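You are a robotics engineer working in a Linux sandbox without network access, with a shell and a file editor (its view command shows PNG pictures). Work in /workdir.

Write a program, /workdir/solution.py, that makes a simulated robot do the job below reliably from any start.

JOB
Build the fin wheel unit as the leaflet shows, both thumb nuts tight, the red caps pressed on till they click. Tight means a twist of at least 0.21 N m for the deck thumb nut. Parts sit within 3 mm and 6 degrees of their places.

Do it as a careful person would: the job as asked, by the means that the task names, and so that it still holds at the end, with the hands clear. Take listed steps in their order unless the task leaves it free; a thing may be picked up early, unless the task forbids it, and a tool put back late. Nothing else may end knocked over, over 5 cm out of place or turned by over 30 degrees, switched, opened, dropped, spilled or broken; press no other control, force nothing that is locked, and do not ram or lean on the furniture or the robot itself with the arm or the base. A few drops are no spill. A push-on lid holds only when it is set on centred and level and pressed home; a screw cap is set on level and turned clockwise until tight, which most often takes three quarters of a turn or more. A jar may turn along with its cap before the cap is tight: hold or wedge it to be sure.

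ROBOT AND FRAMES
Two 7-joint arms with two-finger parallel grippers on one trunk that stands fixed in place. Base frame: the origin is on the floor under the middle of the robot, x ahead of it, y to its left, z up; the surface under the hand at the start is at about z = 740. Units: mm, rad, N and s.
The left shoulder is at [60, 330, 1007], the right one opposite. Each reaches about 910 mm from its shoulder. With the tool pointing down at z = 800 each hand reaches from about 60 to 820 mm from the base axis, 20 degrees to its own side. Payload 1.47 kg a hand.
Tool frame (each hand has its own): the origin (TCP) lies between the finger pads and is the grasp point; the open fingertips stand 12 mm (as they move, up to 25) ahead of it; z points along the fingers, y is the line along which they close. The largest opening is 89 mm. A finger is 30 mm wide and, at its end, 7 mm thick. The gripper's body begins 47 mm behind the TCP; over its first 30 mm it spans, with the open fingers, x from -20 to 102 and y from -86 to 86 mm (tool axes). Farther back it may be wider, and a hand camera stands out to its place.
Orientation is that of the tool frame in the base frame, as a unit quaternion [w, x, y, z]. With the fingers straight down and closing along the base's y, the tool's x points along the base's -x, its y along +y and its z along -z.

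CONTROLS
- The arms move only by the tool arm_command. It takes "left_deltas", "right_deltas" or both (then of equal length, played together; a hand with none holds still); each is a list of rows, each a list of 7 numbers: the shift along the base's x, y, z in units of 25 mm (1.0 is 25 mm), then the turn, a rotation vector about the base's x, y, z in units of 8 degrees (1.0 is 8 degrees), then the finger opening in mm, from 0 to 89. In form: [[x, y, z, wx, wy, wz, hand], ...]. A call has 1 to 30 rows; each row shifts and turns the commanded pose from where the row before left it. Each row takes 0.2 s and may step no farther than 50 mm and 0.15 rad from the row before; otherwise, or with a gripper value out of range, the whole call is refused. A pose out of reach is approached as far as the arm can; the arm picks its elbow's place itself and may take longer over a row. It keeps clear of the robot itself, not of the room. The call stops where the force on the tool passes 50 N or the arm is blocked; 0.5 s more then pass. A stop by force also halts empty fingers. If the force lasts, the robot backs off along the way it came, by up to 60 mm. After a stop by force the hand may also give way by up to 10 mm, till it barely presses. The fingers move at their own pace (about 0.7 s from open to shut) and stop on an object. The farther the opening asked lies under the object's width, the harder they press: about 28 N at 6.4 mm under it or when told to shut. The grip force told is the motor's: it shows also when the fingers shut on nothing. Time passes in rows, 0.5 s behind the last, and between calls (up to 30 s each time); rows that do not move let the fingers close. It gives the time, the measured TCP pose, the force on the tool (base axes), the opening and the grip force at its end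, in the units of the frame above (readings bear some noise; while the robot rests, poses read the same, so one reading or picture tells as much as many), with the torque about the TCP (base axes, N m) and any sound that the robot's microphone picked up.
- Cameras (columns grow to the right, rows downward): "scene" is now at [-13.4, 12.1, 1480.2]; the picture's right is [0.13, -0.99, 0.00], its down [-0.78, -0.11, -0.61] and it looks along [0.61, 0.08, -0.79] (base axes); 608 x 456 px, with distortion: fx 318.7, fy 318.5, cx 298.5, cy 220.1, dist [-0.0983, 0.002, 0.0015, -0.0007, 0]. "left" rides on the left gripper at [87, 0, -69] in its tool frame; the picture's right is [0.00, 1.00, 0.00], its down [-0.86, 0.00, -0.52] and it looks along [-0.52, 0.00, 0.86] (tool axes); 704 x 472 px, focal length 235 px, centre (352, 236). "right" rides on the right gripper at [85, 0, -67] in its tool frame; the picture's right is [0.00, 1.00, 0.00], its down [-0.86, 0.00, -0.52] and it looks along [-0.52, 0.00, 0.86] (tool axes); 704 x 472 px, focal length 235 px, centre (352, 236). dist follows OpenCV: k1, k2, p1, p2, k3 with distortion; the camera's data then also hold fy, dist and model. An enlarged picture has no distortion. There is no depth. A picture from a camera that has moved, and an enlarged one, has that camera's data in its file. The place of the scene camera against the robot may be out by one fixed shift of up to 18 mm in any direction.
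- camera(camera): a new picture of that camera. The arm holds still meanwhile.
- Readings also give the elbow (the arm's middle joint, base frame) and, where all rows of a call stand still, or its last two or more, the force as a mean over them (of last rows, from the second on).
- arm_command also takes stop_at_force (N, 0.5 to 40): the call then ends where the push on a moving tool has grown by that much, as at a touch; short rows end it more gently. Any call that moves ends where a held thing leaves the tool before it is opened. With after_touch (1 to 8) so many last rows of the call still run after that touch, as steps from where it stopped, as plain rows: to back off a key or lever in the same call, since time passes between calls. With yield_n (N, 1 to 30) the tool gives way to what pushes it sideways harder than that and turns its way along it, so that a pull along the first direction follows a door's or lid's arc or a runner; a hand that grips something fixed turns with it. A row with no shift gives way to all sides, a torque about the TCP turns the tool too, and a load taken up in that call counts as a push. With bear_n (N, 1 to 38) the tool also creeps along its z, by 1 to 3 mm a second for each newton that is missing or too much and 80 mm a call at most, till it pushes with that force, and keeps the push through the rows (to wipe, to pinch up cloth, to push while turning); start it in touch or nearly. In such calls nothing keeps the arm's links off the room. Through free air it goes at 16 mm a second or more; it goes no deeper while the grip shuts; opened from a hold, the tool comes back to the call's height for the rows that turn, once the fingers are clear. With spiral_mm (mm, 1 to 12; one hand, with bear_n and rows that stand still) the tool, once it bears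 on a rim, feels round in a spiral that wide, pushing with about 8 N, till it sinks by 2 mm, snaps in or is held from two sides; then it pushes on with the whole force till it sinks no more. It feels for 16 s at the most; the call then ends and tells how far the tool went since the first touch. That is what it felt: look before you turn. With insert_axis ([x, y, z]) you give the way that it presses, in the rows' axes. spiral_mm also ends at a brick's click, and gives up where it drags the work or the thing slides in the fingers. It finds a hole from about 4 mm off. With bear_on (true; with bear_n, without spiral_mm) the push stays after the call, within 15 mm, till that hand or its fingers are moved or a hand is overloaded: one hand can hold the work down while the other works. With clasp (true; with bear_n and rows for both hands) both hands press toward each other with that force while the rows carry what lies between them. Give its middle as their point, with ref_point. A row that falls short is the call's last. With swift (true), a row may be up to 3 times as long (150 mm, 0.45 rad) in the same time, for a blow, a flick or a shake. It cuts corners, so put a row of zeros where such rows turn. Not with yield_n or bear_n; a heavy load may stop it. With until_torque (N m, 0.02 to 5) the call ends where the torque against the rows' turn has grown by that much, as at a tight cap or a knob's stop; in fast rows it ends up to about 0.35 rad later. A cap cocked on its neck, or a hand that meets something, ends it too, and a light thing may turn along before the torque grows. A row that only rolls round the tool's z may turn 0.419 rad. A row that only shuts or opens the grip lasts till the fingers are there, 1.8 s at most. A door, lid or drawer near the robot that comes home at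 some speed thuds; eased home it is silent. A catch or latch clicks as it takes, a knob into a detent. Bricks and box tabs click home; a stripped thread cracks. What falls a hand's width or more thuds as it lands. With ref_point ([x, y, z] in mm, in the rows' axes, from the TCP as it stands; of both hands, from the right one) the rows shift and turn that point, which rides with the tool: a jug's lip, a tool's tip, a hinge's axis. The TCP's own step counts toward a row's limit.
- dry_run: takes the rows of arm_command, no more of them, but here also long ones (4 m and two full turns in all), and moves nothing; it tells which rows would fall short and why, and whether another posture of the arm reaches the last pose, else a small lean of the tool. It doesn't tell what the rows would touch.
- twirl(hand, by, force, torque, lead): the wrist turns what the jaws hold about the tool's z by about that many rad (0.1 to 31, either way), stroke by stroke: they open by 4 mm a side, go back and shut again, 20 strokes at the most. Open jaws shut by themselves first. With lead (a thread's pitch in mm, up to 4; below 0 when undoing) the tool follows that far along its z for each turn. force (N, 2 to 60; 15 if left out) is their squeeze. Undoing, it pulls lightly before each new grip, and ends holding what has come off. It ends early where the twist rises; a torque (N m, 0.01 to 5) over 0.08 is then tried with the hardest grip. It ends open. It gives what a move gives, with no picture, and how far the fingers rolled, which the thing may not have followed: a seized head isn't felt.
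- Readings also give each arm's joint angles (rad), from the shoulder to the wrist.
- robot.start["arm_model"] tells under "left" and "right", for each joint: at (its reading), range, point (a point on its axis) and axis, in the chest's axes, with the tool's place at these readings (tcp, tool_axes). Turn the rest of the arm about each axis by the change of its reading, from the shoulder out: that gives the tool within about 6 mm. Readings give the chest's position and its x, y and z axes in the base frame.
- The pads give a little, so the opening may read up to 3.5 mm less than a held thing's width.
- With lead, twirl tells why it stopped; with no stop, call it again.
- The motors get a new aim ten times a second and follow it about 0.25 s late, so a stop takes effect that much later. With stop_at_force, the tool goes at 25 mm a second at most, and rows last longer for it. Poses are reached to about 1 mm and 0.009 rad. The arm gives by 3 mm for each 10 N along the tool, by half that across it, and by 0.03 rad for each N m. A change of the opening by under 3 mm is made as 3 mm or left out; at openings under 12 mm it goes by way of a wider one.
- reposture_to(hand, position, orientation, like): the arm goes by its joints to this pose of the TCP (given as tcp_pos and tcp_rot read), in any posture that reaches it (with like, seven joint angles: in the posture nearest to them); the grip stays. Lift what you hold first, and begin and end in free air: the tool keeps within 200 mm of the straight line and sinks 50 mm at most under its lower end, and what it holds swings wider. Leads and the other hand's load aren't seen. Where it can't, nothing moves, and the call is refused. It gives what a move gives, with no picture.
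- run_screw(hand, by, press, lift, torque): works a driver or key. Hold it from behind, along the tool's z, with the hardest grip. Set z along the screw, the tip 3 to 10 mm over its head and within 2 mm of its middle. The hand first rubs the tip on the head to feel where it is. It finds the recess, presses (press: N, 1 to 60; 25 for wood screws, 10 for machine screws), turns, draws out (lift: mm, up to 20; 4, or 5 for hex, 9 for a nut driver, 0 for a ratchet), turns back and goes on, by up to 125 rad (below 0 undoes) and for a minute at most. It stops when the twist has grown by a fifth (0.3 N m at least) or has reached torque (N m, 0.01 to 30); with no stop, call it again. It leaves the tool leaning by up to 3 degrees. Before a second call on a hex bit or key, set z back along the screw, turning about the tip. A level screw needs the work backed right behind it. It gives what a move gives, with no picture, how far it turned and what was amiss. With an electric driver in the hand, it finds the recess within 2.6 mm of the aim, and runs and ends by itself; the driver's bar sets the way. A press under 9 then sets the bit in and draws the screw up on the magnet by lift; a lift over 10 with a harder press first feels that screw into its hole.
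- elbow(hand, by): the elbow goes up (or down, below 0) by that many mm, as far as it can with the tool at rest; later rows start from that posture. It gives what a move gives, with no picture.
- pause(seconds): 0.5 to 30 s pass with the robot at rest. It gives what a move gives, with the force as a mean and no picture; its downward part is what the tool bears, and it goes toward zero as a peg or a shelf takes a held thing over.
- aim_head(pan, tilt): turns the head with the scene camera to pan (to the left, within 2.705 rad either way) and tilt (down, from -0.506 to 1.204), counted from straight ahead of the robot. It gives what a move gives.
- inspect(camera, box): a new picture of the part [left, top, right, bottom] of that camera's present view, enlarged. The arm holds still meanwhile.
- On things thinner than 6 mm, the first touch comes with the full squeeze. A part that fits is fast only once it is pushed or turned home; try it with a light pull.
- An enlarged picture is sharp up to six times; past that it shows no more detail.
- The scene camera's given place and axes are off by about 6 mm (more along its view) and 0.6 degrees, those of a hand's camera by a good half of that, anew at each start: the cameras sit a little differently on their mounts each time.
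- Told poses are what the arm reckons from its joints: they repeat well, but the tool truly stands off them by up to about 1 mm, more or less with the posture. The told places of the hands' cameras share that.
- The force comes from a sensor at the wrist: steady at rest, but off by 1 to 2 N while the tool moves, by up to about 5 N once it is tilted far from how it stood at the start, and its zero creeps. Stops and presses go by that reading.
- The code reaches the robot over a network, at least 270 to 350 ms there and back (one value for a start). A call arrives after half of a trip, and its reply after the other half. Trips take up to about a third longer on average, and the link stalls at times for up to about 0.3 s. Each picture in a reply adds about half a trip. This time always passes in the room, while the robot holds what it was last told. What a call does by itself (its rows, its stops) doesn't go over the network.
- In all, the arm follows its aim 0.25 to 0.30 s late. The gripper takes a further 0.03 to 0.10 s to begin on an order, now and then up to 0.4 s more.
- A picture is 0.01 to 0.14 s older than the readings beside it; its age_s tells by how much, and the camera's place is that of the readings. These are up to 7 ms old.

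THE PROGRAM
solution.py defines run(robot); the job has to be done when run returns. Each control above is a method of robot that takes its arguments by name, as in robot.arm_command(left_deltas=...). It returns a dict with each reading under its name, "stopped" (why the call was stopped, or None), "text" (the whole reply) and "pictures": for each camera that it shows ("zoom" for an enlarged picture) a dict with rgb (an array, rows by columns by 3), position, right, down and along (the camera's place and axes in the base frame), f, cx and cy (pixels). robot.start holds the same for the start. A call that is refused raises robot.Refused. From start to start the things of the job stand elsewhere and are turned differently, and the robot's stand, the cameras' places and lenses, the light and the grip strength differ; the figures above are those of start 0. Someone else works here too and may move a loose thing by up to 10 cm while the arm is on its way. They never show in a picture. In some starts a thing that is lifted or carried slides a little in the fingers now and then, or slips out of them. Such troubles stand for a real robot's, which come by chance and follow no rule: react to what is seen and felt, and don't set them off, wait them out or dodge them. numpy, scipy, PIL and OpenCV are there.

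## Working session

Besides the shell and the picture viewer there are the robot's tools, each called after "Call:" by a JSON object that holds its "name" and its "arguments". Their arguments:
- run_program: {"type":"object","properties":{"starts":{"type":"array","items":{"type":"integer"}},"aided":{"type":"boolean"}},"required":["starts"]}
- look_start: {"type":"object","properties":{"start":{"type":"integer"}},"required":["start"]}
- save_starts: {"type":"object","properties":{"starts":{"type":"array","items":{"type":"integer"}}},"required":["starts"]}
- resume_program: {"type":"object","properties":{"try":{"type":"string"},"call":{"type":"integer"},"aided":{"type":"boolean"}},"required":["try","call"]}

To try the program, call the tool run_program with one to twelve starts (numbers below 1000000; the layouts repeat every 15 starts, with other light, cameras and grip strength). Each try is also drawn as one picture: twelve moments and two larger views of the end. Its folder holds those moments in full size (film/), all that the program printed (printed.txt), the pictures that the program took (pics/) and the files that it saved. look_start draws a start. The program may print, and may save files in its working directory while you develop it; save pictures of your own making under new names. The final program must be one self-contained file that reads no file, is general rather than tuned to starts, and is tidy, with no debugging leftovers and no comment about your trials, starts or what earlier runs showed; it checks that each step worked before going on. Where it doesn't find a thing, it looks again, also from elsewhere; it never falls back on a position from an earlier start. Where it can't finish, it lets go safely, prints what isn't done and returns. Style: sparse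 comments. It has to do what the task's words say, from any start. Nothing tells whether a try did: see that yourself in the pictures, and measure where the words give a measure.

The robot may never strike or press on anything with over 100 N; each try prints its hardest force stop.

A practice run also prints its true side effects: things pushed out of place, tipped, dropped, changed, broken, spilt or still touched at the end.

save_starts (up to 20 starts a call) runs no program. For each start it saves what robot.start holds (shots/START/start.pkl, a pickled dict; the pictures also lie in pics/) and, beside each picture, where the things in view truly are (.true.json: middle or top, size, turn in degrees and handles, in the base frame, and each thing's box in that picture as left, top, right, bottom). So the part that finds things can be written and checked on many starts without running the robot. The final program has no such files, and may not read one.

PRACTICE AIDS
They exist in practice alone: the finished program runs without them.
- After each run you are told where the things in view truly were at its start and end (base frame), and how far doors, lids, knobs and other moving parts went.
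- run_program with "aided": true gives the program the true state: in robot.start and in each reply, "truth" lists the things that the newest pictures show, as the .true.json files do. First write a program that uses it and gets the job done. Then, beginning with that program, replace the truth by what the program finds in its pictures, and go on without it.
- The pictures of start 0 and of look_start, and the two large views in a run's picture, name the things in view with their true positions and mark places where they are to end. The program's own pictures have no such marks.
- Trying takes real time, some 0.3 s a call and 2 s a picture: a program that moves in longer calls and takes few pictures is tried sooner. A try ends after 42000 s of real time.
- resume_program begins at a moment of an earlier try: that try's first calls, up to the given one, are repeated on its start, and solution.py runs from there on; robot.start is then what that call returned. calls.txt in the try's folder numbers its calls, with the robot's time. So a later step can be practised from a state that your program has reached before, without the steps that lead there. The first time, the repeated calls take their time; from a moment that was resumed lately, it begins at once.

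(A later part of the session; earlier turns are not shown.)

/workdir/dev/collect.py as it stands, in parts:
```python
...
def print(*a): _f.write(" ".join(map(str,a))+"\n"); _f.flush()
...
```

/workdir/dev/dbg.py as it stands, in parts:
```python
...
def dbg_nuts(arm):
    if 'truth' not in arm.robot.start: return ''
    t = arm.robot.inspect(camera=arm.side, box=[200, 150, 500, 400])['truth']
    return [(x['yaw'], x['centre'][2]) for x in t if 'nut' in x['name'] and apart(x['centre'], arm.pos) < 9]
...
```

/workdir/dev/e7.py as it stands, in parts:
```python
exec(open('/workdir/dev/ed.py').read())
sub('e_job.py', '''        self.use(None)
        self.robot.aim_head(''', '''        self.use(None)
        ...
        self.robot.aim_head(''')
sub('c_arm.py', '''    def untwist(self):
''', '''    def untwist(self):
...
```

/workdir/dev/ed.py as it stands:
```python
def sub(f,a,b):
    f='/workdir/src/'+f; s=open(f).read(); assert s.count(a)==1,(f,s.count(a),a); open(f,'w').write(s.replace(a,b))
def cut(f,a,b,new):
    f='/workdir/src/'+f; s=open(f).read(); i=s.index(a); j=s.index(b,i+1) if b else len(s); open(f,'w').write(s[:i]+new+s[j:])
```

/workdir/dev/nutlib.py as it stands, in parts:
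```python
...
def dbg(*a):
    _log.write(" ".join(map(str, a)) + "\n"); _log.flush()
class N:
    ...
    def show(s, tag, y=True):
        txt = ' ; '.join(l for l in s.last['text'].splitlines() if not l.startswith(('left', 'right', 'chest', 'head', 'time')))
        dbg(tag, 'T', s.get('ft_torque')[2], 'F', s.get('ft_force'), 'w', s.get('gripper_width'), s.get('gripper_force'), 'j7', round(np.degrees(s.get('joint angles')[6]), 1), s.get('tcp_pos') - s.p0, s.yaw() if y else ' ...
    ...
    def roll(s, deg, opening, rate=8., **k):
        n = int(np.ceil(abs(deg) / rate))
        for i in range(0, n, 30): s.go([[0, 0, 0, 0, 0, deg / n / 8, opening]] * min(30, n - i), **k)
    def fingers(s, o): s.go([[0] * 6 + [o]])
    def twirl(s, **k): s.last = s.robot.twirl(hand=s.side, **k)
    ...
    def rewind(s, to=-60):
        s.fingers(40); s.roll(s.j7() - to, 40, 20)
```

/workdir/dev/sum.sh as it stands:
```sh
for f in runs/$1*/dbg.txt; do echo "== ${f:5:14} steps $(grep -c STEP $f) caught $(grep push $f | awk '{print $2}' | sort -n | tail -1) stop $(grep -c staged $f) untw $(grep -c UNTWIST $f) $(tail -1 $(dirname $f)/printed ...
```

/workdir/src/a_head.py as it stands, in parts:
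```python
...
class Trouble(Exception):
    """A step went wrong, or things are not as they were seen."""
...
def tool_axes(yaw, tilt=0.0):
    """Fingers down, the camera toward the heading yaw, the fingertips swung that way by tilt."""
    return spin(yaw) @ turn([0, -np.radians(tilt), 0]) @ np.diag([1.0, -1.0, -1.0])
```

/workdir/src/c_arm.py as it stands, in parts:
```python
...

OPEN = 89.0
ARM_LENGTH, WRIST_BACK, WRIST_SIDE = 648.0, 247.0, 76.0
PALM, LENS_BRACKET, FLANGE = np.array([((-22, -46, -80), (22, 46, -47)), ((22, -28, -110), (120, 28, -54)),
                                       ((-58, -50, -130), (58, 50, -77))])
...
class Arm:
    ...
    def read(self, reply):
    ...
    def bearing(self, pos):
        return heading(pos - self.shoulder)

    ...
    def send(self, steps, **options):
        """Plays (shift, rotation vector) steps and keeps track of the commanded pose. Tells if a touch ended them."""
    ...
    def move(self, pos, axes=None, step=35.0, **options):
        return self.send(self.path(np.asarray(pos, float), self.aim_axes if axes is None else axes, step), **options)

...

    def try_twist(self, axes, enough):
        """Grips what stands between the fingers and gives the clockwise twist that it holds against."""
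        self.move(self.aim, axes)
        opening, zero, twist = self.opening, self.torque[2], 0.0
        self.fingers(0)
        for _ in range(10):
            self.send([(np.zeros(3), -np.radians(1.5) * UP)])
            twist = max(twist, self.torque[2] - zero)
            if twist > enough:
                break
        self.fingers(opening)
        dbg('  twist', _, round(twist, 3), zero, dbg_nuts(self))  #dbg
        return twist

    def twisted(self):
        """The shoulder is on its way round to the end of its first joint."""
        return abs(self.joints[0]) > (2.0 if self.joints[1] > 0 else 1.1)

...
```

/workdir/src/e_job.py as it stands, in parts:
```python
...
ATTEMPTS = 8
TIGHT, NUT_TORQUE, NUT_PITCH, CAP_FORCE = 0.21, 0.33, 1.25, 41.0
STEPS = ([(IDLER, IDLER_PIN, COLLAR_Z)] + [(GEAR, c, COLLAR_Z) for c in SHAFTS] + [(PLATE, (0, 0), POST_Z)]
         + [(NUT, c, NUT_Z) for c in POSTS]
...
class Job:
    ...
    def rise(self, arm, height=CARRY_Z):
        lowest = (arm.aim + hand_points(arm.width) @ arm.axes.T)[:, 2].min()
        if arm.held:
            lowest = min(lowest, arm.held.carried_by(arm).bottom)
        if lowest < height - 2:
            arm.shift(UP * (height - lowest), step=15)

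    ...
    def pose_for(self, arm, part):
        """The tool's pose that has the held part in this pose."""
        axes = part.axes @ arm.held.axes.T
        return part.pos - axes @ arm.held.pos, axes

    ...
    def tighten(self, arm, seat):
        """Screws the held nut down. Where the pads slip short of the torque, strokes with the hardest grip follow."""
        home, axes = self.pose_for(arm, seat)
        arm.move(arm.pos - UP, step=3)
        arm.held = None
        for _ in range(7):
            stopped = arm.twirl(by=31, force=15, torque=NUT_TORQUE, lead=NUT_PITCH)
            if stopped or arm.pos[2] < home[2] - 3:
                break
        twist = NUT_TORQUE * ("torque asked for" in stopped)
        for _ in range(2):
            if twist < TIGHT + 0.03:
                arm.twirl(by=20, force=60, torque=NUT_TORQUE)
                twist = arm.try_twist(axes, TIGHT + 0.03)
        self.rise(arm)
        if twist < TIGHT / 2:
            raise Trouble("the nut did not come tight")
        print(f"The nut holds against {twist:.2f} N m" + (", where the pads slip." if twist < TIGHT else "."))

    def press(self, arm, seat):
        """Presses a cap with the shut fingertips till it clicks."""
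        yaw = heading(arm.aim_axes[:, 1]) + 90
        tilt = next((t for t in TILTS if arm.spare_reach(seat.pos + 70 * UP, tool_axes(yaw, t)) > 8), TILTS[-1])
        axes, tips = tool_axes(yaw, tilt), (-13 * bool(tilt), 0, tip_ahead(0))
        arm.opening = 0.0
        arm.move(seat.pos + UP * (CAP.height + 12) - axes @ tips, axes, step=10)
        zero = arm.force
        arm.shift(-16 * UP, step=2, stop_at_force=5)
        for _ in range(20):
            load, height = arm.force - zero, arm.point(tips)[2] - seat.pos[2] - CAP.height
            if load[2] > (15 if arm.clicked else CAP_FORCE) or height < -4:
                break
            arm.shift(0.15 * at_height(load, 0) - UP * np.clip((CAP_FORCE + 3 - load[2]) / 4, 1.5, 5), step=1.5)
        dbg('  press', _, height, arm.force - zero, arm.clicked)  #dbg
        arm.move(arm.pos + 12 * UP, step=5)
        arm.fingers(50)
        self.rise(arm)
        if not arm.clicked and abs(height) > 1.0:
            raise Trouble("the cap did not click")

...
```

```bash
cd /workdir; cut -c1-120 runs/033_start7/dbg.txt
```

```text
start T -0.02 F [0.6 0.2 0.7] w 42.1 0.1 j7 19.5 [0. 0. 0.] [5.0] fingers rolled: 6.004 ; strokes: 4
rewound T -0.01 F [0.2 0.  0.5] w 39.3 0.0 j7 57.8 [-0.1 -0.1  0.1] [5.0] 
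shut T -0.03 F [1.1 0.5 0.4] w 28.1 20.3 j7 57.6 [0.1 0.1 0.3] [5.0] 
undo T -0.15 F [1.  1.  0.6] w 28.1 19.8 j7 57.0 [0.2 0.1 0.3] [5.0] 
undo T -0.17 F [0.6 0.7 0.5] w 28.1 19.8 j7 56.2 [0.2 0.1 0.2] [5.0] 
undo T -0.18 F [1.2 1.  0.6] w 28.1 19.5 j7 55.4 [0.2 0.  0.1] [5.0] 
undo T -0.18 F [0.9 0.6 0.7] w 28.1 19.9 j7 54.6 [0.3 0.  0. ] [5.0] 
undo T -0.02 F [0.6 0.4 0.7] w 28.1 20.0 j7 53.1 [ 0.2  0.  -0.1] [5.0] 
undo T -0.13 F [0.4 0.8 0.5] w 28.1 19.4 j7 52.4 [ 0.2  0.  -0.2] [5.0] 
undo T -0.14 F [0.7 0.7 0.4] w 28.1 20.0 j7 51.6 [ 0.3  0.  -0.1] [5.0] 
undo T -0.16 F [0.9 0.3 0.3] w 28.1 20.1 j7 50.6 [ 0.3  0.  -0.2] [5.0] 
undo T -0.16 F [0.6 0.6 0.5] w 28.1 20.2 j7 49.8 [ 0.3  0.  -0.2] [5.0] 
undo T -0.08 F [1.5 0.5 0.3] w 28.1 20.0 j7 48.5 [ 0.3  0.  -0.3] [5.0] 
undo T -0.17 F [0.8 0.5 0.7] w 27.6 19.4 j7 47.8 [ 0.4 -0.1 -0.2] [5.0] 
undo T -0.19 F [3.3 1.2 0.4] w 28.1 19.9 j7 47.2 [ 0.3  0.  -0.2] [5.0] 
undo T -0.17 F [0.8 1.1 1.2] w 28.1 20.0 j7 46.0 [ 0.2  0.1 -0.3] [6.0] 
undo T -0.2 F [1.9 1.1 0.5] w 28.1 19.8 j7 44.9 [ 0.3  0.  -0.4] [6.0] 
undo T -0.16 F [3.5 1.1 0.6] w 28.1 19.6 j7 44.1 [ 0.4 -0.1 -0.3] [6.0] 
undo T -0.22 F [3.3 0.6 0.6] w 28.1 19.3 j7 43.5 [ 0.3  0.  -0.3] [6.0] 
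undo T -0.16 F [3.9 0.9 0.7] w 28.1 20.2 j7 42.0 [ 0.2  0.  -0.2] [6.0] 
undo T -0.18 F [1.2 0.7 0.6] w 28.1 19.9 j7 41.2 [ 0.3  0.  -0.2] [6.0] 
undo T -0.2 F [1.  0.8 0.5] w 28.1 19.9 j7 40.2 [ 0.2  0.1 -0.2] [6.0] 
undo T -0.18 F [1.2 0.7 0.8] w 28.1 20.5 j7 39.6 [ 0.2  0.1 -0.2] [6.0] 
undo T -0.18 F [1.3 0.7 0.9] w 28.1 19.5 j7 38.2 [ 0.1  0.1 -0.2] [7.0] 
undo T -0.15 F [0.7 0.7 0.7] w 28.1 20.0 j7 37.4 [ 0.2  0.1 -0.1] [7.0] 
undo T -0.17 F [0.6 0.7 0.9] w 28.1 20.0 j7 36.7 [ 0.2  0.1 -0.1] [7.0] 
undo T -0.17 F [1.1 0.4 0.6] w 28.1 19.7 j7 35.6 [ 0.1  0.1 -0.1] [7.0] 
undo more T -0.11 F [ 1.1 -0.2  0.7] w 28.1 20.4 j7 -20.7 [-0.6 -0.8  0.2] [7.0] 
```

```bash
cd /workdir && cat dev/nutlib.py > solution.py; cat >> solution.py <<'EOF'
def run(robot):
    n = N(robot); n.show('start')
    for k in range(10):
        n.twirl(by=20, force=60, torque=.33); n.show('tw20')
EOF
```

```text
(no output)
```

Call:
{"name": "resume_program", "arguments": {"try": "027_start19", "call": 286, "aided": true}}

```text
start 19: the program ran to its end; ended at 1750 s after 21 calls; force stops 0; side effects: none; picture: runs/034_start19/film.png
truly, at the start (base frame, mm): drive gear middle [505.0, -284.0, 763.0], turned 180.0 degrees; pulling wheel middle [813.0, 105.0, 747.0], turned -77.0 degrees; drive gear middle [570.0, -418.0, 763.0], turned -156.0 degrees; sealing wheel middle [577.0, 147.0, 747.0], turned -82.0 degrees; drive gear middle [704.0, -125.0, 763.0], turned 30.0 degrees; pulling wheel middle [559.0, -13.0, 747.0], turned 46.0 degrees; drive gear middle [687.0, -245.0, 763.0], turned 134.0 degrees; sealing wheel middle [488.0, 241.0, 747.0], turned 95.0 degrees; idler gear middle [477.0, -4.0, 751.0], turned -85.0 degrees; deck plate middle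 [690.0, 339.0, 751.0], turned 7.0 degrees; wheel cap middle [694.0, 210.0, 747.0], turned -108.0 degrees; wheel cap middle [569.0, 454.0, 747.0], turned -81.0 degrees; wheel cap middle [735.0, 524.0, 747.0], turned 11.0 degrees; wheel cap middle [884.0, 426.0, 747.0], turned 143.0 degrees; deck thumb nut middle [569.0, -249.0, 755.0], turned 89.0 degrees; deck thumb nut middle [585.0, -341.0, 755.0], turned -25.0 degrees
truly, at the end (base frame, mm): drive gear middle [700.0, 94.0, 783.0], turned -146.0 degrees; pulling wheel middle [813.0, 105.0, 747.0], turned -77.0 degrees; drive gear middle [650.0, 95.0, 783.0], turned -116.0 degrees; sealing wheel middle [577.0, 147.0, 747.0], turned -82.0 degrees; drive gear middle [650.0, 5.0, 783.0], turned 14.0 degrees; pulling wheel middle [559.0, -13.0, 747.0], turned 46.0 degrees; drive gear middle [700.0, 5.0, 783.0], turned 141.0 degrees; sealing wheel middle [488.0, 241.0, 747.0], turned 95.0 degrees; idler gear middle [700.0, 50.0, 771.0], turned -96.0 degrees; deck plate middle [675.0, 50.0, 796.0], turned -90.0 degrees; wheel cap middle [694.0, 210.0, 747.0], turned -108.0 degrees; wheel cap middle [569.0, 454.0, 747.0], turned -81.0 degrees; wheel cap middle [735.0, 524.0, 747.0], turned 11.0 degrees; wheel cap middle [884.0, 426.0, 747.0], turned 143.0 degrees; deck thumb nut middle [675.0, 160.0, 805.0], turned 141.0 degrees; deck thumb nut middle [675.0, -60.0, 805.0], turned -14.0 degrees
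```

```bash
cd /workdir; cut -c1-170 runs/034_start19/dbg.txt; cat dev/nutlib.py > solution.py; cat >> solution.py <<'EOF'
def run(robot):
    n = N(robot); n.show('start')
    for k in range(6):
        n.rewind(-40); n.fingers(0); n.roll(-120, 0, 1); n.show('slow')
    for k in range(6):
        n.rewind(-40); n.fingers(0); n.roll(-120, 0, 23); n.show('fast')
    n.fingers(40)
EOF
```

```text
start T 0.03 F [ 0.7 -0.1  0.4] w 41.9 0.0 j7 85.0 [0. 0. 0.] [-4.0] fingers rolled: 4.538 ; strokes: 4 ; stopped: it turns too hard, or the strokes slip, at about 0.25 N
tw20 T 0.04 F [0.6 0.1 0.5] w 41.6 0.1 j7 158.9 [-0.4 -0.3 -0.1] [-6.0] fingers rolled: 13.963 ; strokes: 5
tw20 T 0.03 F [ 0.6 -0.1  0.5] w 41.6 0.0 j7 158.0 [-0.3 -0.4  0. ] [-7.0] fingers rolled: 12.566 ; strokes: 5
tw20 T 0.03 F [0.8 0.  0.5] w 41.6 0.1 j7 157.9 [ 0.9  0.3 -0.4] [-8.0] fingers rolled: 12.566 ; strokes: 5
tw20 T 0.02 F [0.9 0.2 0.4] w 41.6 0.0 j7 157.3 [ 0.3  0.2 -1.3] [-9.0] fingers rolled: 12.566 ; strokes: 5
tw20 T 0.04 F [0.8 0.  0.2] w 41.6 0.2 j7 157.0 [ 0.3  0.4 -2.1] [-10.0] fingers rolled: 12.566 ; strokes: 5
tw20 T 0.04 F [0.8 0.1 0.4] w 41.6 0.1 j7 156.1 [ 0.4 -0.4 -2.7] [-11.0] fingers rolled: 12.566 ; strokes: 5
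tw20 T 0.04 F [0.8 0.1 0.3] w 41.6 0.0 j7 156.1 [-0.5 -0.3 -3.1] [-12.0] fingers rolled: 15.708 ; strokes: 6
tw20 T 0.04 F [0.7 0.1 0.4] w 41.6 0.1 j7 155.7 [ 0.3  0.2 -2.3] [-13.0] fingers rolled: 15.708 ; strokes: 6
tw20 T 0.03 F [1.  0.1 0.1] w 41.6 0.0 j7 155.0 [ 0.  0. -3.] [-13.0] fingers rolled: 12.566 ; strokes: 5
tw20 T 0.04 F [0.8 0.4 0.3] w 41.6 0.1 j7 163.8 [ 0.1  1.3 -3.2] [-14.0] fingers rolled: 15.882 ; strokes: 6
```

Call:
{"name": "resume_program", "arguments": {"try": "027_start19", "call": 286, "aided": true}}

```text
start 19: the program ran to its end; ended at 1351 s after 80 calls; force stops 0; side effects: none; picture: runs/035_start19/film.png
truly, at the start (base frame, mm): drive gear middle [505.0, -284.0, 763.0], turned 180.0 degrees; pulling wheel middle [813.0, 105.0, 747.0], turned -77.0 degrees; drive gear middle [570.0, -418.0, 763.0], turned -156.0 degrees; sealing wheel middle [577.0, 147.0, 747.0], turned -82.0 degrees; drive gear middle [704.0, -125.0, 763.0], turned 30.0 degrees; pulling wheel middle [559.0, -13.0, 747.0], turned 46.0 degrees; drive gear middle [687.0, -245.0, 763.0], turned 134.0 degrees; sealing wheel middle [488.0, 241.0, 747.0], turned 95.0 degrees; idler gear middle [477.0, -4.0, 751.0], turned -85.0 degrees; deck plate middle [690.0, 339.0, 751.0], turned 7.0 degrees; wheel cap middle [694.0, 210.0, 747.0], turned -108.0 degrees; wheel cap middle [569.0, 454.0, 747.0], turned -81.0 degrees; wheel cap middle [735.0, 524.0, 747.0], turned 11.0 degrees; wheel cap middle [884.0, 426.0, 747.0], turned 143.0 degrees; deck thumb nut middle [569.0, -249.0, 755.0], turned 89.0 degrees; deck thumb nut middle [585.0, -341.0, 755.0], turned -25.0 degrees
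truly, at the end (base frame, mm): drive gear middle [700.0, 94.0, 783.0], turned -146.0 degrees; pulling wheel middle [813.0, 105.0, 747.0], turned -77.0 degrees; drive gear middle [650.0, 95.0, 783.0], turned -116.0 degrees; sealing wheel middle [577.0, 147.0, 747.0], turned -82.0 degrees; drive gear middle [650.0, 5.0, 783.0], turned 14.0 degrees; pulling wheel middle [559.0, -13.0, 747.0], turned 46.0 degrees; drive gear middle [700.0, 5.0, 783.0], turned 141.0 degrees; sealing wheel middle [488.0, 241.0, 747.0], turned 95.0 degrees; deck plate middle [675.0, 50.0, 796.0], turned -90.0 degrees; wheel cap middle [694.0, 210.0, 747.0], turned -108.0 degrees; wheel cap middle [569.0, 454.0, 747.0], turned -81.0 degrees; wheel cap middle [735.0, 524.0, 747.0], turned 11.0 degrees; wheel cap middle [884.0, 426.0, 747.0], turned 143.0 degrees; deck thumb nut middle [675.0, 160.0, 805.0], turned 141.0 degrees; deck thumb nut middle [675.0, -60.0, 805.0], turned -11.0 degrees; leaflet middle [966.0, 50.0, 873.0], turned -87.0 degrees
```

```bash
cd /workdir; cut -c1-170 runs/035_start19/dbg.txt
```

```text
start T 0.03 F [ 0.7 -0.1  0.4] w 41.9 0.0 j7 85.0 [0. 0. 0.] [-4.0] fingers rolled: 4.538 ; strokes: 4 ; stopped: it turns too hard, or the strokes slip, at about 0.25 N
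slow T 0.2 F [0.6 0.  0.5] w 28.2 23.0 j7 80.1 [-0.3  0.5 -0.4] [-5.0] 
slow T 0.17 F [-0.2 -0.2  1.1] w 28.2 22.6 j7 79.3 [-0.3  0.3 -0.4] [-6.0] 
slow T 0.17 F [ 0.4 -0.3  0.5] w 28.2 22.9 j7 79.7 [-0.1  0.   0.4] [-8.0] 
slow T 0.15 F [-0.6 -2.1  0.6] w 28.2 22.9 j7 79.7 [ 0.2 -0.3  0.4] [-9.0] 
slow T 0.21 F [ 0.  -0.6  0.9] w 28.2 22.5 j7 79.7 [-0.1  0.  -0.3] [-10.0] 
slow T 0.19 F [1.  0.  0.4] w 27.5 22.9 j7 79.5 [ 0.   0.3 -0.4] [-11.0] 
fast T 0.23 F [ 0.8 -0.5  0.5] w 27.5 22.9 j7 79.7 [0.  0.5 0.1] [-11.0] 
fast T 0.13 F [ 2.1 -1.   0.3] w 28.2 23.2 j7 80.0 [ 0.8 -0.9  0.2] [-11.0] 
fast T 0.14 F [ 0.5 -0.7  0.4] w 27.5 22.9 j7 79.9 [ 0.   0.1 -0.4] [-11.0] 
fast T 0.08 F [1.5 2.5 0.4] w 27.5 22.9 j7 79.9 [-0.3  0.5  0. ] [-11.0] 
fast T 0.1 F [-0.3 -0.6  0.8] w 27.5 23.0 j7 79.8 [ 0.1 -0.2 -0.4] [-11.0] 
fast T 0.17 F [ 0.  -1.1  0.1] w 27.5 23.2 j7 79.9 [ 0.2  0.  -0.1] [-11.0] 
```

```bash
cd /workdir && cat > dev/e8.py <<'EOF'
exec(open('/workdir/dev/ed.py').read())
cut('c_arm.py', "    def try_twist(", "    def twisted(", '''    def wring(self):
        """One slow clockwise stroke with the hardest grip on an upright thing. Gives the twist that it kept up."""
        self.move(self.aim, tool_axes(self.bearing(self.aim) + 45))
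        opening, zero, twists = self.opening, self.torque[2], []
        self.fingers(0)
        while len(twists) < 9 and min(twists[-2:], default=0) < NUT_TORQUE:
            self.send([(np.zeros(3), -np.radians(1) * UP)] * 10)
            twists.append(self.torque[2] - zero)
        self.fingers(opening)
        dbg('  twist', np.array(twists), zero, self.force, dbg_nuts(self))  #dbg
        return float(np.median(twists[-5:]))

''')
cut('e_job.py', '        """Screws the held nut down.', "    def press(", '''        """Screws the held nut down. The less twist the pads can pass on, the more slow strokes follow."""
        home = self.pose_for(arm, seat)[0]
        arm.move(arm.pos - UP, step=3)
        arm.held = None
        for _ in range(7):
            if arm.twirl(by=31, force=15, torque=NUT_TORQUE, lead=NUT_PITCH) or arm.pos[2] < home[2] - 3:
                break
        twists = [arm.wring()]
        while len(twists) < 7 and np.median(twists) + STROKE_GAIN * len(twists) < NUT_TORQUE:
            twists.append(arm.wring())
        self.rise(arm)
        twist = np.median(twists)
        if twist < TIGHT / 2:
            raise Trouble("the nut did not come tight")
        if twist < TIGHT:
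            print(f"The pads slip on the nut at {twist:.2f} N m; it was turned on in {len(twists)} slow strokes.")
        else:
            print(f"The nut holds against {twist:.2f} N m.")

''')
sub('e_job.py', "TIGHT, NUT_TORQUE, NUT_PITCH, CAP_FORCE = 0.21, 0.33, 1.25, 41.0\n", "CAP_FORCE, NUT_PITCH = 41.0, 1.25\n")
sub('c_arm.py', "OPEN = 89.0\n", "OPEN = 89.0\nTIGHT, NUT_TORQUE, STROKE_GAIN = 0.21, 0.31, 0.025     # N m: asked for, aimed at, added by a slow stroke\n")
EOF
python3 dev/e8.py && python3 dev/build.py
```

```text
1707 lines
```

Call:
{"name": "run_program", "arguments": {"starts": [19,5,6,10,13,14], "aided": true}}

```text
start 19: the program ran to its end; ended at 1801 s after 708 calls; force stops 0; side effects: none; picture: runs/036_start19/film.png
truly, at the start (base frame, mm): drive gear middle [505.0, -284.0, 763.0], turned 180.0 degrees; pulling wheel middle [813.0, 105.0, 747.0], turned -77.0 degrees; drive gear middle [570.0, -418.0, 763.0], turned -156.0 degrees; sealing wheel middle [577.0, 147.0, 747.0], turned -82.0 degrees; drive gear middle [704.0, -125.0, 763.0], turned 30.0 degrees; pulling wheel middle [559.0, -13.0, 747.0], turned 46.0 degrees; drive gear middle [687.0, -245.0, 763.0], turned 134.0 degrees; sealing wheel middle [488.0, 241.0, 747.0], turned 95.0 degrees; idler gear middle [477.0, -4.0, 751.0], turned -85.0 degrees; deck plate middle [690.0, 339.0, 751.0], turned 7.0 degrees; wheel cap middle [694.0, 210.0, 747.0], turned -108.0 degrees; wheel cap middle [569.0, 454.0, 747.0], turned -81.0 degrees; wheel cap middle [735.0, 524.0, 747.0], turned 11.0 degrees; wheel cap middle [884.0, 426.0, 747.0], turned 143.0 degrees; deck thumb nut middle [569.0, -249.0, 755.0], turned 89.0 degrees; deck thumb nut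 middle [585.0, -341.0, 755.0], turned -25.0 degrees
truly, at the end (base frame, mm): drive gear middle [700.0, 94.0, 783.0], turned -145.0 degrees; pulling wheel middle [650.0, 95.0, 799.0], turned -56.0 degrees; drive gear middle [650.0, 95.0, 783.0], turned -116.0 degrees; sealing wheel middle [650.0, 4.0, 799.0], turned 134.0 degrees; drive gear middle [650.0, 4.0, 783.0], turned 14.0 degrees; pulling wheel middle [700.0, 95.0, 799.0], turned 95.0 degrees; drive gear middle [700.0, 5.0, 783.0], turned 141.0 degrees; sealing wheel middle [701.0, 5.0, 799.0], turned 82.0 degrees; idler gear middle [700.0, 50.0, 771.0], turned -99.0 degrees; deck plate middle [675.0, 50.0, 796.0], turned -90.0 degrees; wheel cap middle [650.0, 95.0, 813.0], turned 144.0 degrees; wheel cap middle [700.0, 95.0, 813.0], turned -113.0 degrees; wheel cap middle [700.0, 5.0, 813.0], turned -33.0 degrees; wheel cap middle [650.0, 5.0, 813.0], turned 107.0 degrees; deck thumb nut middle [675.0, 160.0, 805.0], turned 138.0 degrees; deck thumb nut middle [675.0, -60.0, 805.0], turned -15.0 degrees
Looking again: the thumb nut is not where it was seen
The pads slip on the nut at 0.13 N m; it was turned on in 7 slow strokes.
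Looking again: the thumb nut slipped out
The pads slip on the nut at 0.15 N m; it was turned on in 7 slow strokes.
Looking again: the sealing wheel slipped out
The fin wheel unit is built.

start 5: the program ran to its end; ended at 1552 s after 572 calls; force stops 0; side effects: none; picture: runs/036_start5/film.png
truly, at the start (base frame, mm): drive gear middle [650.0, -221.0, 763.0], turned -104.0 degrees; pulling wheel middle [473.0, 6.0, 747.0], turned -68.0 degrees; drive gear middle [634.0, -347.0, 763.0], turned 94.0 degrees; sealing wheel middle [486.0, 113.0, 747.0], turned 115.0 degrees; drive gear middle [494.0, -448.0, 763.0], turned -20.0 degrees; pulling wheel middle [570.0, -233.0, 747.0], turned 167.0 degrees; drive gear middle [581.0, -131.0, 763.0], turned 50.0 degrees; sealing wheel middle [585.0, 371.0, 747.0], turned 70.0 degrees; idler gear middle [754.0, -389.0, 751.0], turned 53.0 degrees; deck plate middle [686.0, 150.0, 751.0], turned -2.0 degrees; wheel cap middle [576.0, 284.0, 747.0], turned -9.0 degrees; wheel cap middle [478.0, 226.0, 747.0], turned -152.0 degrees; wheel cap middle [544.0, -38.0, 747.0], turned 9.0 degrees; wheel cap middle [862.0, 246.0, 747.0], turned 43.0 degrees; deck thumb nut middle [467.0, -167.0, 755.0], turned -30.0 degrees; deck thumb nut middle [809.0, -164.0, 755.0], turned 174.0 degrees
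truly, at the end (base frame, mm): drive gear middle [650.0, -95.0, 783.0], turned -107.0 degrees; pulling wheel middle [700.0, -5.0, 799.0], turned -71.0 degrees; drive gear middle [700.0, -95.0, 783.0], turned 153.0 degrees; sealing wheel middle [700.0, -95.0, 799.0], turned 35.0 degrees; drive gear middle [700.0, -5.0, 783.0], turned 49.0 degrees; pulling wheel middle [650.0, -5.0, 799.0], turned 170.0 degrees; drive gear middle [650.0, -5.0, 783.0], turned 50.0 degrees; sealing wheel middle [650.0, -95.0, 799.0], turned 73.0 degrees; idler gear middle [700.0, -50.0, 771.0], turned 111.0 degrees; deck plate middle [676.0, -50.0, 796.0], turned -90.0 degrees; wheel cap middle [650.0, -5.0, 813.0], turned -44.0 degrees; wheel cap middle [700.0, -5.0, 813.0], turned -167.0 degrees; wheel cap middle [700.0, -95.0, 813.0], turned -14.0 degrees; wheel cap middle [650.0, -95.0, 813.0], turned 11.0 degrees; deck thumb nut middle [675.0, 60.0, 805.0], turned -10.0 degrees; deck thumb nut middle [675.0, -160.0, 805.0], turned 170.0 degrees
The pads slip on the nut at 0.19 N m; it was turned on in 5 slow strokes.
The pads slip on the nut at 0.17 N m; it was turned on in 6 slow strokes.
Looking again: the wheel cap is not where it was seen
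The fin wheel unit is built.

start 6: the program ran to its end; ended at 1615 s after 625 calls; force stops 0; side effects: none; picture: runs/036_start6/film.png
truly, at the start (base frame, mm): drive gear middle [582.0, 59.0, 763.0], turned -11.0 degrees; pulling wheel middle [558.0, -296.0, 747.0], turned -155.0 degrees; drive gear middle [439.0, -254.0, 763.0], turned -92.0 degrees; sealing wheel middle [498.0, 137.0, 747.0], turned -31.0 degrees; drive gear middle [786.0, -295.0, 763.0], turned -82.0 degrees; pulling wheel middle [444.0, 41.0, 747.0], turned 150.0 degrees; drive gear middle [672.0, -238.0, 763.0], turned -100.0 degrees; sealing wheel middle [797.0, 18.0, 747.0], turned -111.0 degrees; idler gear middle [609.0, -435.0, 751.0], turned -32.0 degrees; deck plate middle [662.0, 268.0, 751.0], turned 4.0 degrees; wheel cap middle [791.0, 409.0, 747.0], turned -9.0 degrees; wheel cap middle [581.0, 146.0, 747.0], turned -4.0 degrees; wheel cap middle [675.0, 422.0, 747.0], turned 129.0 degrees; wheel cap middle [843.0, 309.0, 747.0], turned 84.0 degrees; deck thumb nut middle [594.0, -113.0, 755.0], turned -68.0 degrees; deck thumb nut middle [468.0, -338.0, 755.0], turned -26.0 degrees
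truly, at the end (base frame, mm): drive gear middle [650.0, 45.0, 783.0], turned -11.0 degrees; pulling wheel middle [650.0, 45.0, 799.0], turned 169.0 degrees; drive gear middle [700.0, 45.0, 783.0], turned -52.0 degrees; sealing wheel middle [700.0, -45.0, 799.0], turned -87.0 degrees; drive gear middle [650.0, -45.0, 783.0], turned -66.0 degrees; pulling wheel middle [700.0, 45.0, 799.0], turned 128.0 degrees; drive gear middle [700.0, -45.0, 783.0], turned -87.0 degrees; sealing wheel middle [650.0, -45.0, 799.0], turned -66.0 degrees; idler gear middle [700.0, 0.0, 771.0], turned 30.0 degrees; deck plate middle [675.0, 1.0, 796.0], turned -90.0 degrees; wheel cap middle [650.0, 45.0, 813.0], turned -41.0 degrees; wheel cap middle [700.0, 45.0, 813.0], turned -8.0 degrees; wheel cap middle [700.0, -45.0, 813.0], turned 89.0 degrees; wheel cap middle [650.0, -45.0, 813.0], turned 52.0 degrees; deck thumb nut middle [675.0, -110.0, 805.0], turned -130.0 degrees; deck thumb nut middle [675.0, 110.0, 805.0], turned 17.0 degrees
Looking again: the drive gear is not where it was seen
The pads slip on the nut at 0.16 N m; it was turned on in 7 slow strokes.
The pads slip on the nut at 0.17 N m; it was turned on in 6 slow strokes.
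The fin wheel unit is built.

start 10: the program ran to its end; ended at 1545 s after 602 calls; force stops 0; side effects: none; picture: runs/036_start10/film.png
truly, at the start (base frame, mm): drive gear middle [687.0, -278.0, 763.0], turned -170.0 degrees; pulling wheel middle [549.0, -97.0, 747.0], turned -3.0 degrees; drive gear middle [632.0, -388.0, 763.0], turned 160.0 degrees; sealing wheel middle [810.0, -50.0, 747.0], turned 113.0 degrees; drive gear middle [811.0, -210.0, 763.0], turned 93.0 degrees; pulling wheel middle [521.0, -10.0, 747.0], turned 52.0 degrees; drive gear middle [725.0, -404.0, 763.0], turned 46.0 degrees; sealing wheel middle [525.0, -233.0, 747.0], turned 95.0 degrees; idler gear middle [479.0, -141.0, 751.0], turned 0.0 degrees; deck plate middle [591.0, 129.0, 751.0], turned 3.0 degrees; wheel cap middle [593.0, 281.0, 747.0], turned -160.0 degrees; wheel cap middle [488.0, 256.0, 747.0], turned -43.0 degrees; wheel cap middle [495.0, 338.0, 747.0], turned -130.0 degrees; wheel cap middle [774.0, 172.0, 747.0], turned -56.0 degrees; deck thumb nut middle [549.0, -387.0, 755.0], turned 86.0 degrees; deck thumb nut middle [577.0, -533.0, 755.0], turned -108.0 degrees
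truly, at the end (base frame, mm): drive gear middle [700.0, -145.0, 783.0], turned -114.0 degrees; pulling wheel middle [650.0, -55.0, 799.0], turned -64.0 degrees; drive gear middle [700.0, -55.0, 783.0], turned -137.0 degrees; sealing wheel middle [650.0, -145.0, 799.0], turned 85.0 degrees; drive gear middle [650.0, -145.0, 783.0], turned 85.0 degrees; pulling wheel middle [700.0, -55.0, 799.0], turned 43.0 degrees; drive gear middle [650.0, -55.0, 783.0], turned 55.0 degrees; sealing wheel middle [700.0, -145.0, 799.0], turned 66.0 degrees; idler gear middle [700.0, -100.0, 771.0], turned 22.0 degrees; deck plate middle [675.0, -101.0, 796.0], turned 90.0 degrees; wheel cap middle [650.0, -55.0, 813.0], turned 173.0 degrees; wheel cap middle [700.0, -55.0, 813.0], turned -71.0 degrees; wheel cap middle [700.0, -145.0, 813.0], turned 34.0 degrees; wheel cap middle [650.0, -145.0, 813.0], turned -84.0 degrees; deck thumb nut middle [675.0, -210.0, 805.0], turned 91.0 degrees; deck thumb nut middle [675.0, 10.0, 805.0], turned -70.0 degrees
The pads slip on the nut at 0.18 N m; it was turned on in 6 slow strokes.
The pads slip on the nut at 0.19 N m; it was turned on in 6 slow strokes.
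Looking again: the wheel cap slipped out
The fin wheel unit is built.

start 13: the program ran to its end; ended at 1484 s after 587 calls; force stops 0; side effects: none; picture: runs/036_start13/film.png
truly, at the start (base frame, mm): drive gear middle [491.0, -313.0, 763.0], turned -67.0 degrees; pulling wheel middle [642.0, -170.0, 747.0], turned -37.0 degrees; drive gear middle [704.0, -274.0, 763.0], turned 2.0 degrees; sealing wheel middle [474.0, 157.0, 747.0], turned 17.0 degrees; drive gear middle [509.0, -183.0, 763.0], turned -92.0 degrees; pulling wheel middle [462.0, -102.0, 747.0], turned 91.0 degrees; drive gear middle [737.0, -170.0, 763.0], turned -162.0 degrees; sealing wheel middle [538.0, -27.0, 747.0], turned -17.0 degrees; idler gear middle [728.0, -439.0, 751.0], turned 98.0 degrees; deck plate middle [663.0, 245.0, 751.0], turned 7.0 degrees; wheel cap middle [547.0, 49.0, 747.0], turned 92.0 degrees; wheel cap middle [609.0, 354.0, 747.0], turned 160.0 degrees; wheel cap middle [839.0, 47.0, 747.0], turned -106.0 degrees; wheel cap middle [480.0, 368.0, 747.0], turned 120.0 degrees; deck thumb nut middle [558.0, -102.0, 755.0], turned -143.0 degrees; deck thumb nut middle [852.0, -272.0, 755.0], turned 104.0 degrees
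truly, at the end (base frame, mm): drive gear middle [700.0, -45.0, 783.0], turned -46.0 degrees; pulling wheel middle [650.0, 45.0, 799.0], turned 8.0 degrees; drive gear middle [650.0, 45.0, 783.0], turned 8.0 degrees; sealing wheel middle [700.0, -46.0, 799.0], turned -46.0 degrees; drive gear middle [700.0, 45.0, 783.0], turned -69.0 degrees; pulling wheel middle [700.0, 45.0, 799.0], turned 112.0 degrees; drive gear middle [650.0, -45.0, 783.0], turned -162.0 degrees; sealing wheel middle [650.0, -45.0, 799.0], turned -42.0 degrees; idler gear middle [700.0, 0.0, 771.0], turned 161.0 degrees; deck plate middle [675.0, 0.0, 796.0], turned -90.0 degrees; wheel cap middle [700.0, 45.0, 813.0], turned 88.0 degrees; wheel cap middle [650.0, 45.0, 813.0], turned 132.0 degrees; wheel cap middle [650.0, -45.0, 813.0], turned -103.0 degrees; wheel cap middle [700.0, -45.0, 813.0], turned 76.0 degrees; deck thumb nut middle [675.0, 110.0, 805.0], turned -132.0 degrees; deck thumb nut middle [675.0, -110.0, 805.0], turned 119.0 degrees
The pads slip on the nut at 0.17 N m; it was turned on in 6 slow strokes.
The pads slip on the nut at 0.18 N m; it was turned on in 6 slow strokes.
Looking again: the wheel cap is not where it was seen
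The fin wheel unit is built.

start 14: the program ran to its end; ended at 1520 s after 600 calls; force stops 0; side effects: none; picture: runs/036_start14/film.png
truly, at the start (base frame, mm): drive gear middle [494.0, -39.0, 763.0], turned 13.0 degrees; pulling wheel middle [468.0, -150.0, 747.0], turned 79.0 degrees; drive gear middle [503.0, -277.0, 763.0], turned 39.0 degrees; sealing wheel middle [498.0, 53.0, 747.0], turned 150.0 degrees; drive gear middle [606.0, -325.0, 763.0], turned -32.0 degrees; pulling wheel middle [569.0, -143.0, 747.0], turned -67.0 degrees; drive gear middle [555.0, -412.0, 763.0], turned -11.0 degrees; sealing wheel middle [585.0, 7.0, 747.0], turned 126.0 degrees; idler gear middle [754.0, -252.0, 751.0], turned -171.0 degrees; deck plate middle [683.0, 150.0, 751.0], turned 3.0 degrees; wheel cap middle [553.0, 308.0, 747.0], turned 126.0 degrees; wheel cap middle [739.0, 251.0, 747.0], turned 126.0 degrees; wheel cap middle [651.0, 345.0, 747.0], turned -126.0 degrees; wheel cap middle [466.0, 193.0, 747.0], turned 160.0 degrees; deck thumb nut middle [773.0, -91.0, 755.0], turned 63.0 degrees; deck thumb nut middle [773.0, -384.0, 755.0], turned -110.0 degrees
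truly, at the end (base frame, mm): drive gear middle [700.0, -55.0, 783.0], turned 33.0 degrees; pulling wheel middle [700.0, -55.0, 799.0], turned 94.0 degrees; drive gear middle [650.0, -55.0, 783.0], turned 31.0 degrees; sealing wheel middle [700.0, -145.0, 799.0], turned 114.0 degrees; drive gear middle [650.0, -145.0, 783.0], turned -29.0 degrees; pulling wheel middle [650.0, -55.0, 799.0], turned -90.0 degrees; drive gear middle [700.0, -145.0, 783.0], turned 54.0 degrees; sealing wheel middle [650.0, -145.0, 799.0], turned 151.0 degrees; idler gear middle [700.0, -100.0, 771.0], turned -76.0 degrees; deck plate middle [675.0, -101.0, 796.0], turned 90.0 degrees; wheel cap middle [700.0, -145.0, 813.0], turned 90.0 degrees; wheel cap middle [650.0, -145.0, 813.0], turned 94.0 degrees; wheel cap middle [650.0, -55.0, 813.0], turned -158.0 degrees; wheel cap middle [700.0, -55.0, 813.0], turned 132.0 degrees; deck thumb nut middle [675.0, -210.0, 805.0], turned 60.0 degrees; deck thumb nut middle [675.0, 10.0, 805.0], turned -60.0 degrees
Looking again: the drive gear is not where it was seen
The pads slip on the nut at 0.19 N m; it was turned on in 5 slow strokes.
The pads slip on the nut at 0.17 N m; it was turned on in 6 slow strokes.
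Looking again: the left arm falls short
The fin wheel unit is built.
```

```bash
cd /workdir; sh dev/sum.sh 036 5; for s in 19 5 6 10 14; do echo "== $s"; grep -E "twirl|twist " runs/036_start$s/dbg.txt | grep -v "None" | cut -c1-150; done
```

```text
== 036_start10/db steps 17 caught 1 stop 0 untw 0 The fin wheel unit is built.
  STOP stopped in row 10 (right hand): the held thing left the tool; the commanded pose is now the measured one [595.4  21.6 863.7]
RETRY the wheel cap slipped out
== 036_start13/db steps 18 caught 2 stop 1 untw 0 The fin wheel unit is built.
RETRY the wheel cap is not where it was seen
== 036_start14/db steps 19 caught 4 stop 2 untw 0 The fin wheel unit is built.
RETRY the drive gear is not where it was seen
RETRY the left arm falls short
== 036_start19/db steps 19 caught 2 stop 0 untw 0 The fin wheel unit is built.
RETRY the thumb nut is not where it was seen
  HEARD heard: thud ; stopped in row 8 (right hand): the held thing left the tool; the commanded pose is now the measured one [ 639.1 -114.8  871.3]
  STOP stopped in row 8 (right hand): the held thing left the tool; the commanded pose is now the measured one [ 639.1 -114.8  871.3]
RETRY the thumb nut slipped out
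  STOP stopped in row 7 (left hand): the held thing left the tool; the commanded pose is now the measured one [577.7 146.8 858.9]
== 036_start5/dbg steps 18 caught 1 stop 1 untw 0 The fin wheel unit is built.
RETRY the wheel cap is not where it was seen
== 036_start6/dbg steps 19 caught 1 stop 2 untw 0 The fin wheel unit is built.
RETRY the drive gear is not where it was seen
== 19
  twirl [675.2 159.8 829.5] it turns too hard, or the strokes slip, at about 0.23 N m [(143.0, 805.0)]
  twist [0.12 0.11 0.16 0.18 0.11 0.13 0.15 0.1  0.13] -0.02 [-0.3  1.  -0.4] [(142.0, 805.0)]
  twist [0.11 0.1  0.15 0.16 0.1  0.13 0.14 0.09 0.13] -0.02 [-0.1  0.7 -0.9] [(141.0, 805.0)]
  twist [0.11 0.1  0.18 0.19 0.08 0.11 0.16 0.12 0.2 ] -0.04 [ 0.   0.8 -0.4] [(140.0, 805.0)]
  twist [0.13 0.09 0.16 0.18 0.13 0.15 0.14 0.14 0.2 ] -0.03 [-0.3  0.3 -0.2] [(139.0, 805.0)]
  twist [0.12 0.11 0.17 0.14 0.13 0.15 0.13 0.1  0.19] -0.03 [-0.5  0.4 -0.1] [(138.0, 805.0)]
  twist [0.1  0.12 0.16 0.14 0.12 0.14 0.1  0.14 0.16] -0.04 [-0.7  0.1  0. ] [(138.0, 805.0)]
  twist [0.11 0.12 0.17 0.12 0.11 0.1  0.11 0.15 0.17] -0.03 [-0.4  0.6  0.3] [(137.0, 805.0)]
  twirl [675.4 -60.4 829.4] it turns too hard, or the strokes slip, at about 0.24 N m [(-6.0, 805.0)]
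  twist [0.13 0.16 0.12 0.15 0.19 0.11 0.12 0.16 0.16] 0.03 [0.6 0.1 0.5] [(-9.0, 805.0)]
  twist [0.16 0.14 0.11 0.16 0.17 0.04 0.06 0.16 0.11] 0.04 [0.5 0.  0.5] [(-10.0, 805.0)]
  twist [0.12 0.14 0.11 0.18 0.14 0.11 0.16 0.1  0.1 ] 0.03 [ 0.7 -0.2  0.3] [(-11.0, 805.0)]
  twist [0.19 0.12 0.13 0.17 0.16 0.11 0.16 0.12 0.14] 0.03 [ 0.8 -0.1  0.5] [(-12.0, 805.0)]
  twist [0.2  0.1  0.13 0.2  0.16 0.08 0.16 0.13 0.17] 0.03 [0.8 0.1 0.3] [(-13.0, 805.0)]
  twist [0.19 0.1  0.13 0.13 0.16 0.15 0.15 0.11 0.16] 0.03 [0.8 0.1 0.4] [(-14.0, 805.0)]
  twist [0.15 0.12 0.15 0.17 0.15 0.15 0.13 0.08 0.15] 0.03 [0.7 0.2 0.1] [(-15.0, 805.0)]
== 5
  twirl [675.1  59.9 829.8] it turns too hard, or the strokes slip, at about 0.28 N m [(-5.0, 805.0)]
  twist [0.1  0.14 0.17 0.18 0.19 0.19 0.15 0.2  0.2 ] 0.02 [-0.2  0.   0.2] [(-7.0, 805.0)]
  twist [0.15 0.15 0.19 0.18 0.21 0.16 0.13 0.19 0.23] 0.01 [-0.3  0.   0.1] [(-8.0, 805.0)]
  twist [0.09 0.14 0.21 0.18 0.23 0.17 0.14 0.22 0.19] 0.01 [-0.1  0.  -0.1] [(-9.0, 805.0)]
  twist [0.15 0.16 0.16 0.19 0.18 0.16 0.16 0.23 0.2 ] 0.02 [-0.5  0.  -0.1] [(-10.0, 805.0)]
  twist [0.16 0.14 0.14 0.17 0.24 0.16 0.19 0.23 0.22] 0.01 [-0.2 -0.3 -0.3] [(-10.0, 805.0)]
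  twirl [ 674.3 -160.   827.3] the twist at the wrist rose to the torque asked for [(-179.0, 805.0)]
  twist [0.17 0.13 0.2  0.   0.19 0.11 0.08 0.06 0.16] 0.0 [ 0.3  0.5 -0.6] [(177.0, 805.0)]
  twist [0.17 0.21 0.11 0.2  0.17 0.14 0.19 0.17 0.12] 0.0 [ 0.2  0.5 -0.8] [(175.0, 805.0)]
  twist [0.21 0.16 0.18 0.25 0.16 0.18 0.19 0.2  0.2 ] 0.0 [ 0.   0.2 -0.7] [(174.0, 805.0)]
  twist [0.19 0.16 0.19 0.18 0.13 0.17 0.2  0.19 0.18] 0.01 [ 0.2  0.6 -0.4] [(173.0, 805.0)]
  twist [ 0.17  0.09  0.2   0.22 -0.01  0.14  0.2   0.13  0.09] 0.01 [ 0.2  0.3 -0.4] [(171.0, 805.0)]
  twist [0.19 0.13 0.23 0.18 0.16 0.2  0.19 0.21 0.23] 0.0 [ 0.   0.6 -0.3] [(170.0, 805.0)]
== 6
  twirl [675.2 109.9 829.3] the twist at the wrist rose to the torque asked for [(23.0, 805.0)]
  twist [0.17 0.15 0.13 0.16 0.19 0.19 0.2  0.14 0.1 ] -0.01 [ 0.1 -0.5  0.2] [(21.0, 805.0)]
  twist [0.19 0.18 0.11 0.16 0.17 0.15 0.12 0.14 0.14] 0.0 [ 0.2 -0.8  0.6] [(20.0, 805.0)]
  twist [0.15 0.19 0.13 0.19 0.13 0.15 0.2  0.12 0.1 ] 0.01 [ 0.1 -0.7  0.5] [(19.0, 805.0)]
  twist [0.21 0.19 0.16 0.2  0.15 0.19 0.16 0.15 0.15] -0.01 [-0.2 -1.   0.3] [(19.0, 805.0)]
  twist [0.19 0.18 0.17 0.17 0.16 0.17 0.23 0.11 0.16] -0.01 [ 0.2 -1.1  0.9] [(18.0, 805.0)]
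  twist [0.22 0.14 0.2  0.14 0.12 0.21 0.21 0.14 0.18] -0.02 [-0.2 -0.8  0.9] [(17.0, 805.0)]
  twist [0.13 0.17 0.17 0.12 0.1  0.19 0.2  0.11 0.16] 0.0 [ 0.  -0.9  1.1] [(17.0, 805.0)]
  twirl [ 675.  -110.2  827.7] the twist at the wrist rose to the torque asked for [(-123.0, 805.0)]
  twist [0.21 0.15 0.2  0.18 0.13 0.2  0.2  0.11 0.18] 0.01 [-0.5  0.3  0. ] [(-124.0, 805.0)]
  twist [0.16 0.16 0.22 0.16 0.1  0.25 0.2  0.09 0.2 ] 0.01 [-0.7  0.2  0.1] [(-126.0, 805.0)]
  twist [0.14 0.18 0.22 0.12 0.1  0.19 0.17 0.12 0.17] 0.02 [-0.5  0.1 -0.1] [(-127.0, 805.0)]
  twist [0.14 0.17 0.24 0.14 0.14 0.19 0.13 0.17 0.12] 0.01 [-0.7  0.   0. ] [(-128.0, 805.0)]
  twist [0.13 0.2  0.18 0.1  0.16 0.17 0.15 0.19 0.15] 0.01 [-0.5  0.2 -0.1] [(-129.0, 805.0)]
  twist [0.11 0.2  0.14 0.12 0.17 0.13 0.15 0.2  0.1 ] 0.01 [-0.5  0.2 -0.1] [(-130.0, 805.0)]
== 10
  twirl [674.    9.5 828.8] the twist at the wrist rose to the torque asked for [(-63.0, 805.0)]
  twist [0.21 0.22 0.14 0.21 0.23 0.15 0.23 0.18 0.13] 0.0 [-0.1 -0.3  0.1] [(-65.0, 805.0)]
  twist [0.23 0.19 0.11 0.1  0.19 0.22 0.23 0.2  0.18] -0.01 [-0.5 -0.4  0.5] [(-66.0, 805.0)]
  twist [0.26 0.23 0.17 0.17 0.19 0.22 0.2  0.17 0.16] 0.0 [-0.6 -0.3  0.4] [(-68.0, 805.0)]
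  twist [0.22 0.22 0.17 0.18 0.16 0.18 0.21 0.17 0.2 ] 0.0 [-0.3 -0.2  0.2] [(-69.0, 805.0)]
  twist [0.25 0.2  0.24 0.21 0.18 0.16 0.17 0.17 0.21] -0.01 [0.  0.  0.2] [(-70.0, 805.0)]
  twist [0.23 0.18 0.19 0.18 0.13 0.18 0.2  0.16 0.2 ] 0.0 [-0.2 -0.2  0.3] [(-70.0, 805.0)]
  twirl [ 675.  -210.6  830.3] the twist at the wrist rose to the torque asked for [(99.0, 805.0)]
  twist [0.2  0.25 0.05 0.21 0.23 0.13 0.24 0.18 0.16] -0.01 [0.2 0.1 0.8] [(97.0, 805.0)]
  twist [0.21 0.19 0.11 0.21 0.2  0.21 0.2  0.18 0.19] 0.0 [ 0.1 -0.2  0.3] [(95.0, 805.0)]
  twist [0.2  0.16 0.11 0.15 0.11 0.17 0.2  0.17 0.14] 0.01 [ 0.1 -0.4  0.3] [(94.0, 805.0)]
  twist [0.25 0.21 0.19 0.2  0.1  0.22 0.2  0.09 0.21] 0.01 [ 0.1 -0.4  0.5] [(93.0, 805.0)]
  twist [0.2  0.2  0.12 0.16 0.14 0.18 0.17 0.15 0.21] 0.01 [ 0.3 -0.6  0.4] [(92.0, 805.0)]
  twist [0.19 0.1  0.14 0.19 0.15 0.24 0.24 0.16 0.22] 0.0 [ 0.4 -0.4  0.3] [(91.0, 805.0)]
== 14
  twirl [674.7   9.6 830.6] the twist at the wrist rose to the torque asked for [(-55.0, 805.0)]
  twist [0.2  0.14 0.18 0.2  0.19 0.23 0.17 0.17 0.22] 0.0 [0.  0.8 0.7] [(-56.0, 805.0)]
  twist [0.16 0.18 0.14 0.15 0.19 0.21 0.16 0.15 0.21] 0.01 [-0.2  1.   0.7] [(-58.0, 805.0)]
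  twist [0.18 0.18 0.21 0.16 0.2  0.22 0.12 0.18 0.22] 0.0 [-0.2  0.8  0.8] [(-59.0, 805.0)]
  twist [0.18 0.18 0.19 0.14 0.18 0.2  0.14 0.17 0.19] 0.01 [-0.4  0.8  0.6] [(-60.0, 805.0)]
  twist [0.18 0.2  0.17 0.15 0.19 0.2  0.14 0.19 0.18] 0.0 [-0.4  0.8  0.5] [(-60.0, 805.0)]
  twirl [ 674.9 -210.2  830.6] the twist at the wrist rose to the torque asked for [(67.0, 805.0)]
  twist [0.16 0.17 0.11 0.21 0.22 0.15 0.19 0.16 0.19] 0.0 [-0.6  0.6  0.6] [(66.0, 805.0)]
  twist [0.23 0.18 0.18 0.23 0.22 0.16 0.16 0.17 0.15] 0.0 [-0.5  0.9  0.8] [(64.0, 805.0)]
  twist [0.19 0.15 0.19 0.12 0.21 0.19 0.19 0.17 0.21] 0.0 [-0.7  0.9  0.5] [(63.0, 805.0)]
  twist [0.22 0.11 0.1  0.11 0.18 0.18 0.17 0.14 0.2 ] 0.01 [-0.9  0.8  0.4] [(62.0, 805.0)]
  twist [0.2  0.14 0.13 0.18 0.16 0.2  0.16 0.13 0.22] 0.02 [-0.2  1.   0.5] [(61.0, 805.0)]
  twist [0.19 0.17 0.22 0.19 0.15 0.24 0.17 0.17 0.22] 0.0 [-0.6  1.3  0.7] [(60.0, 805.0)]
```

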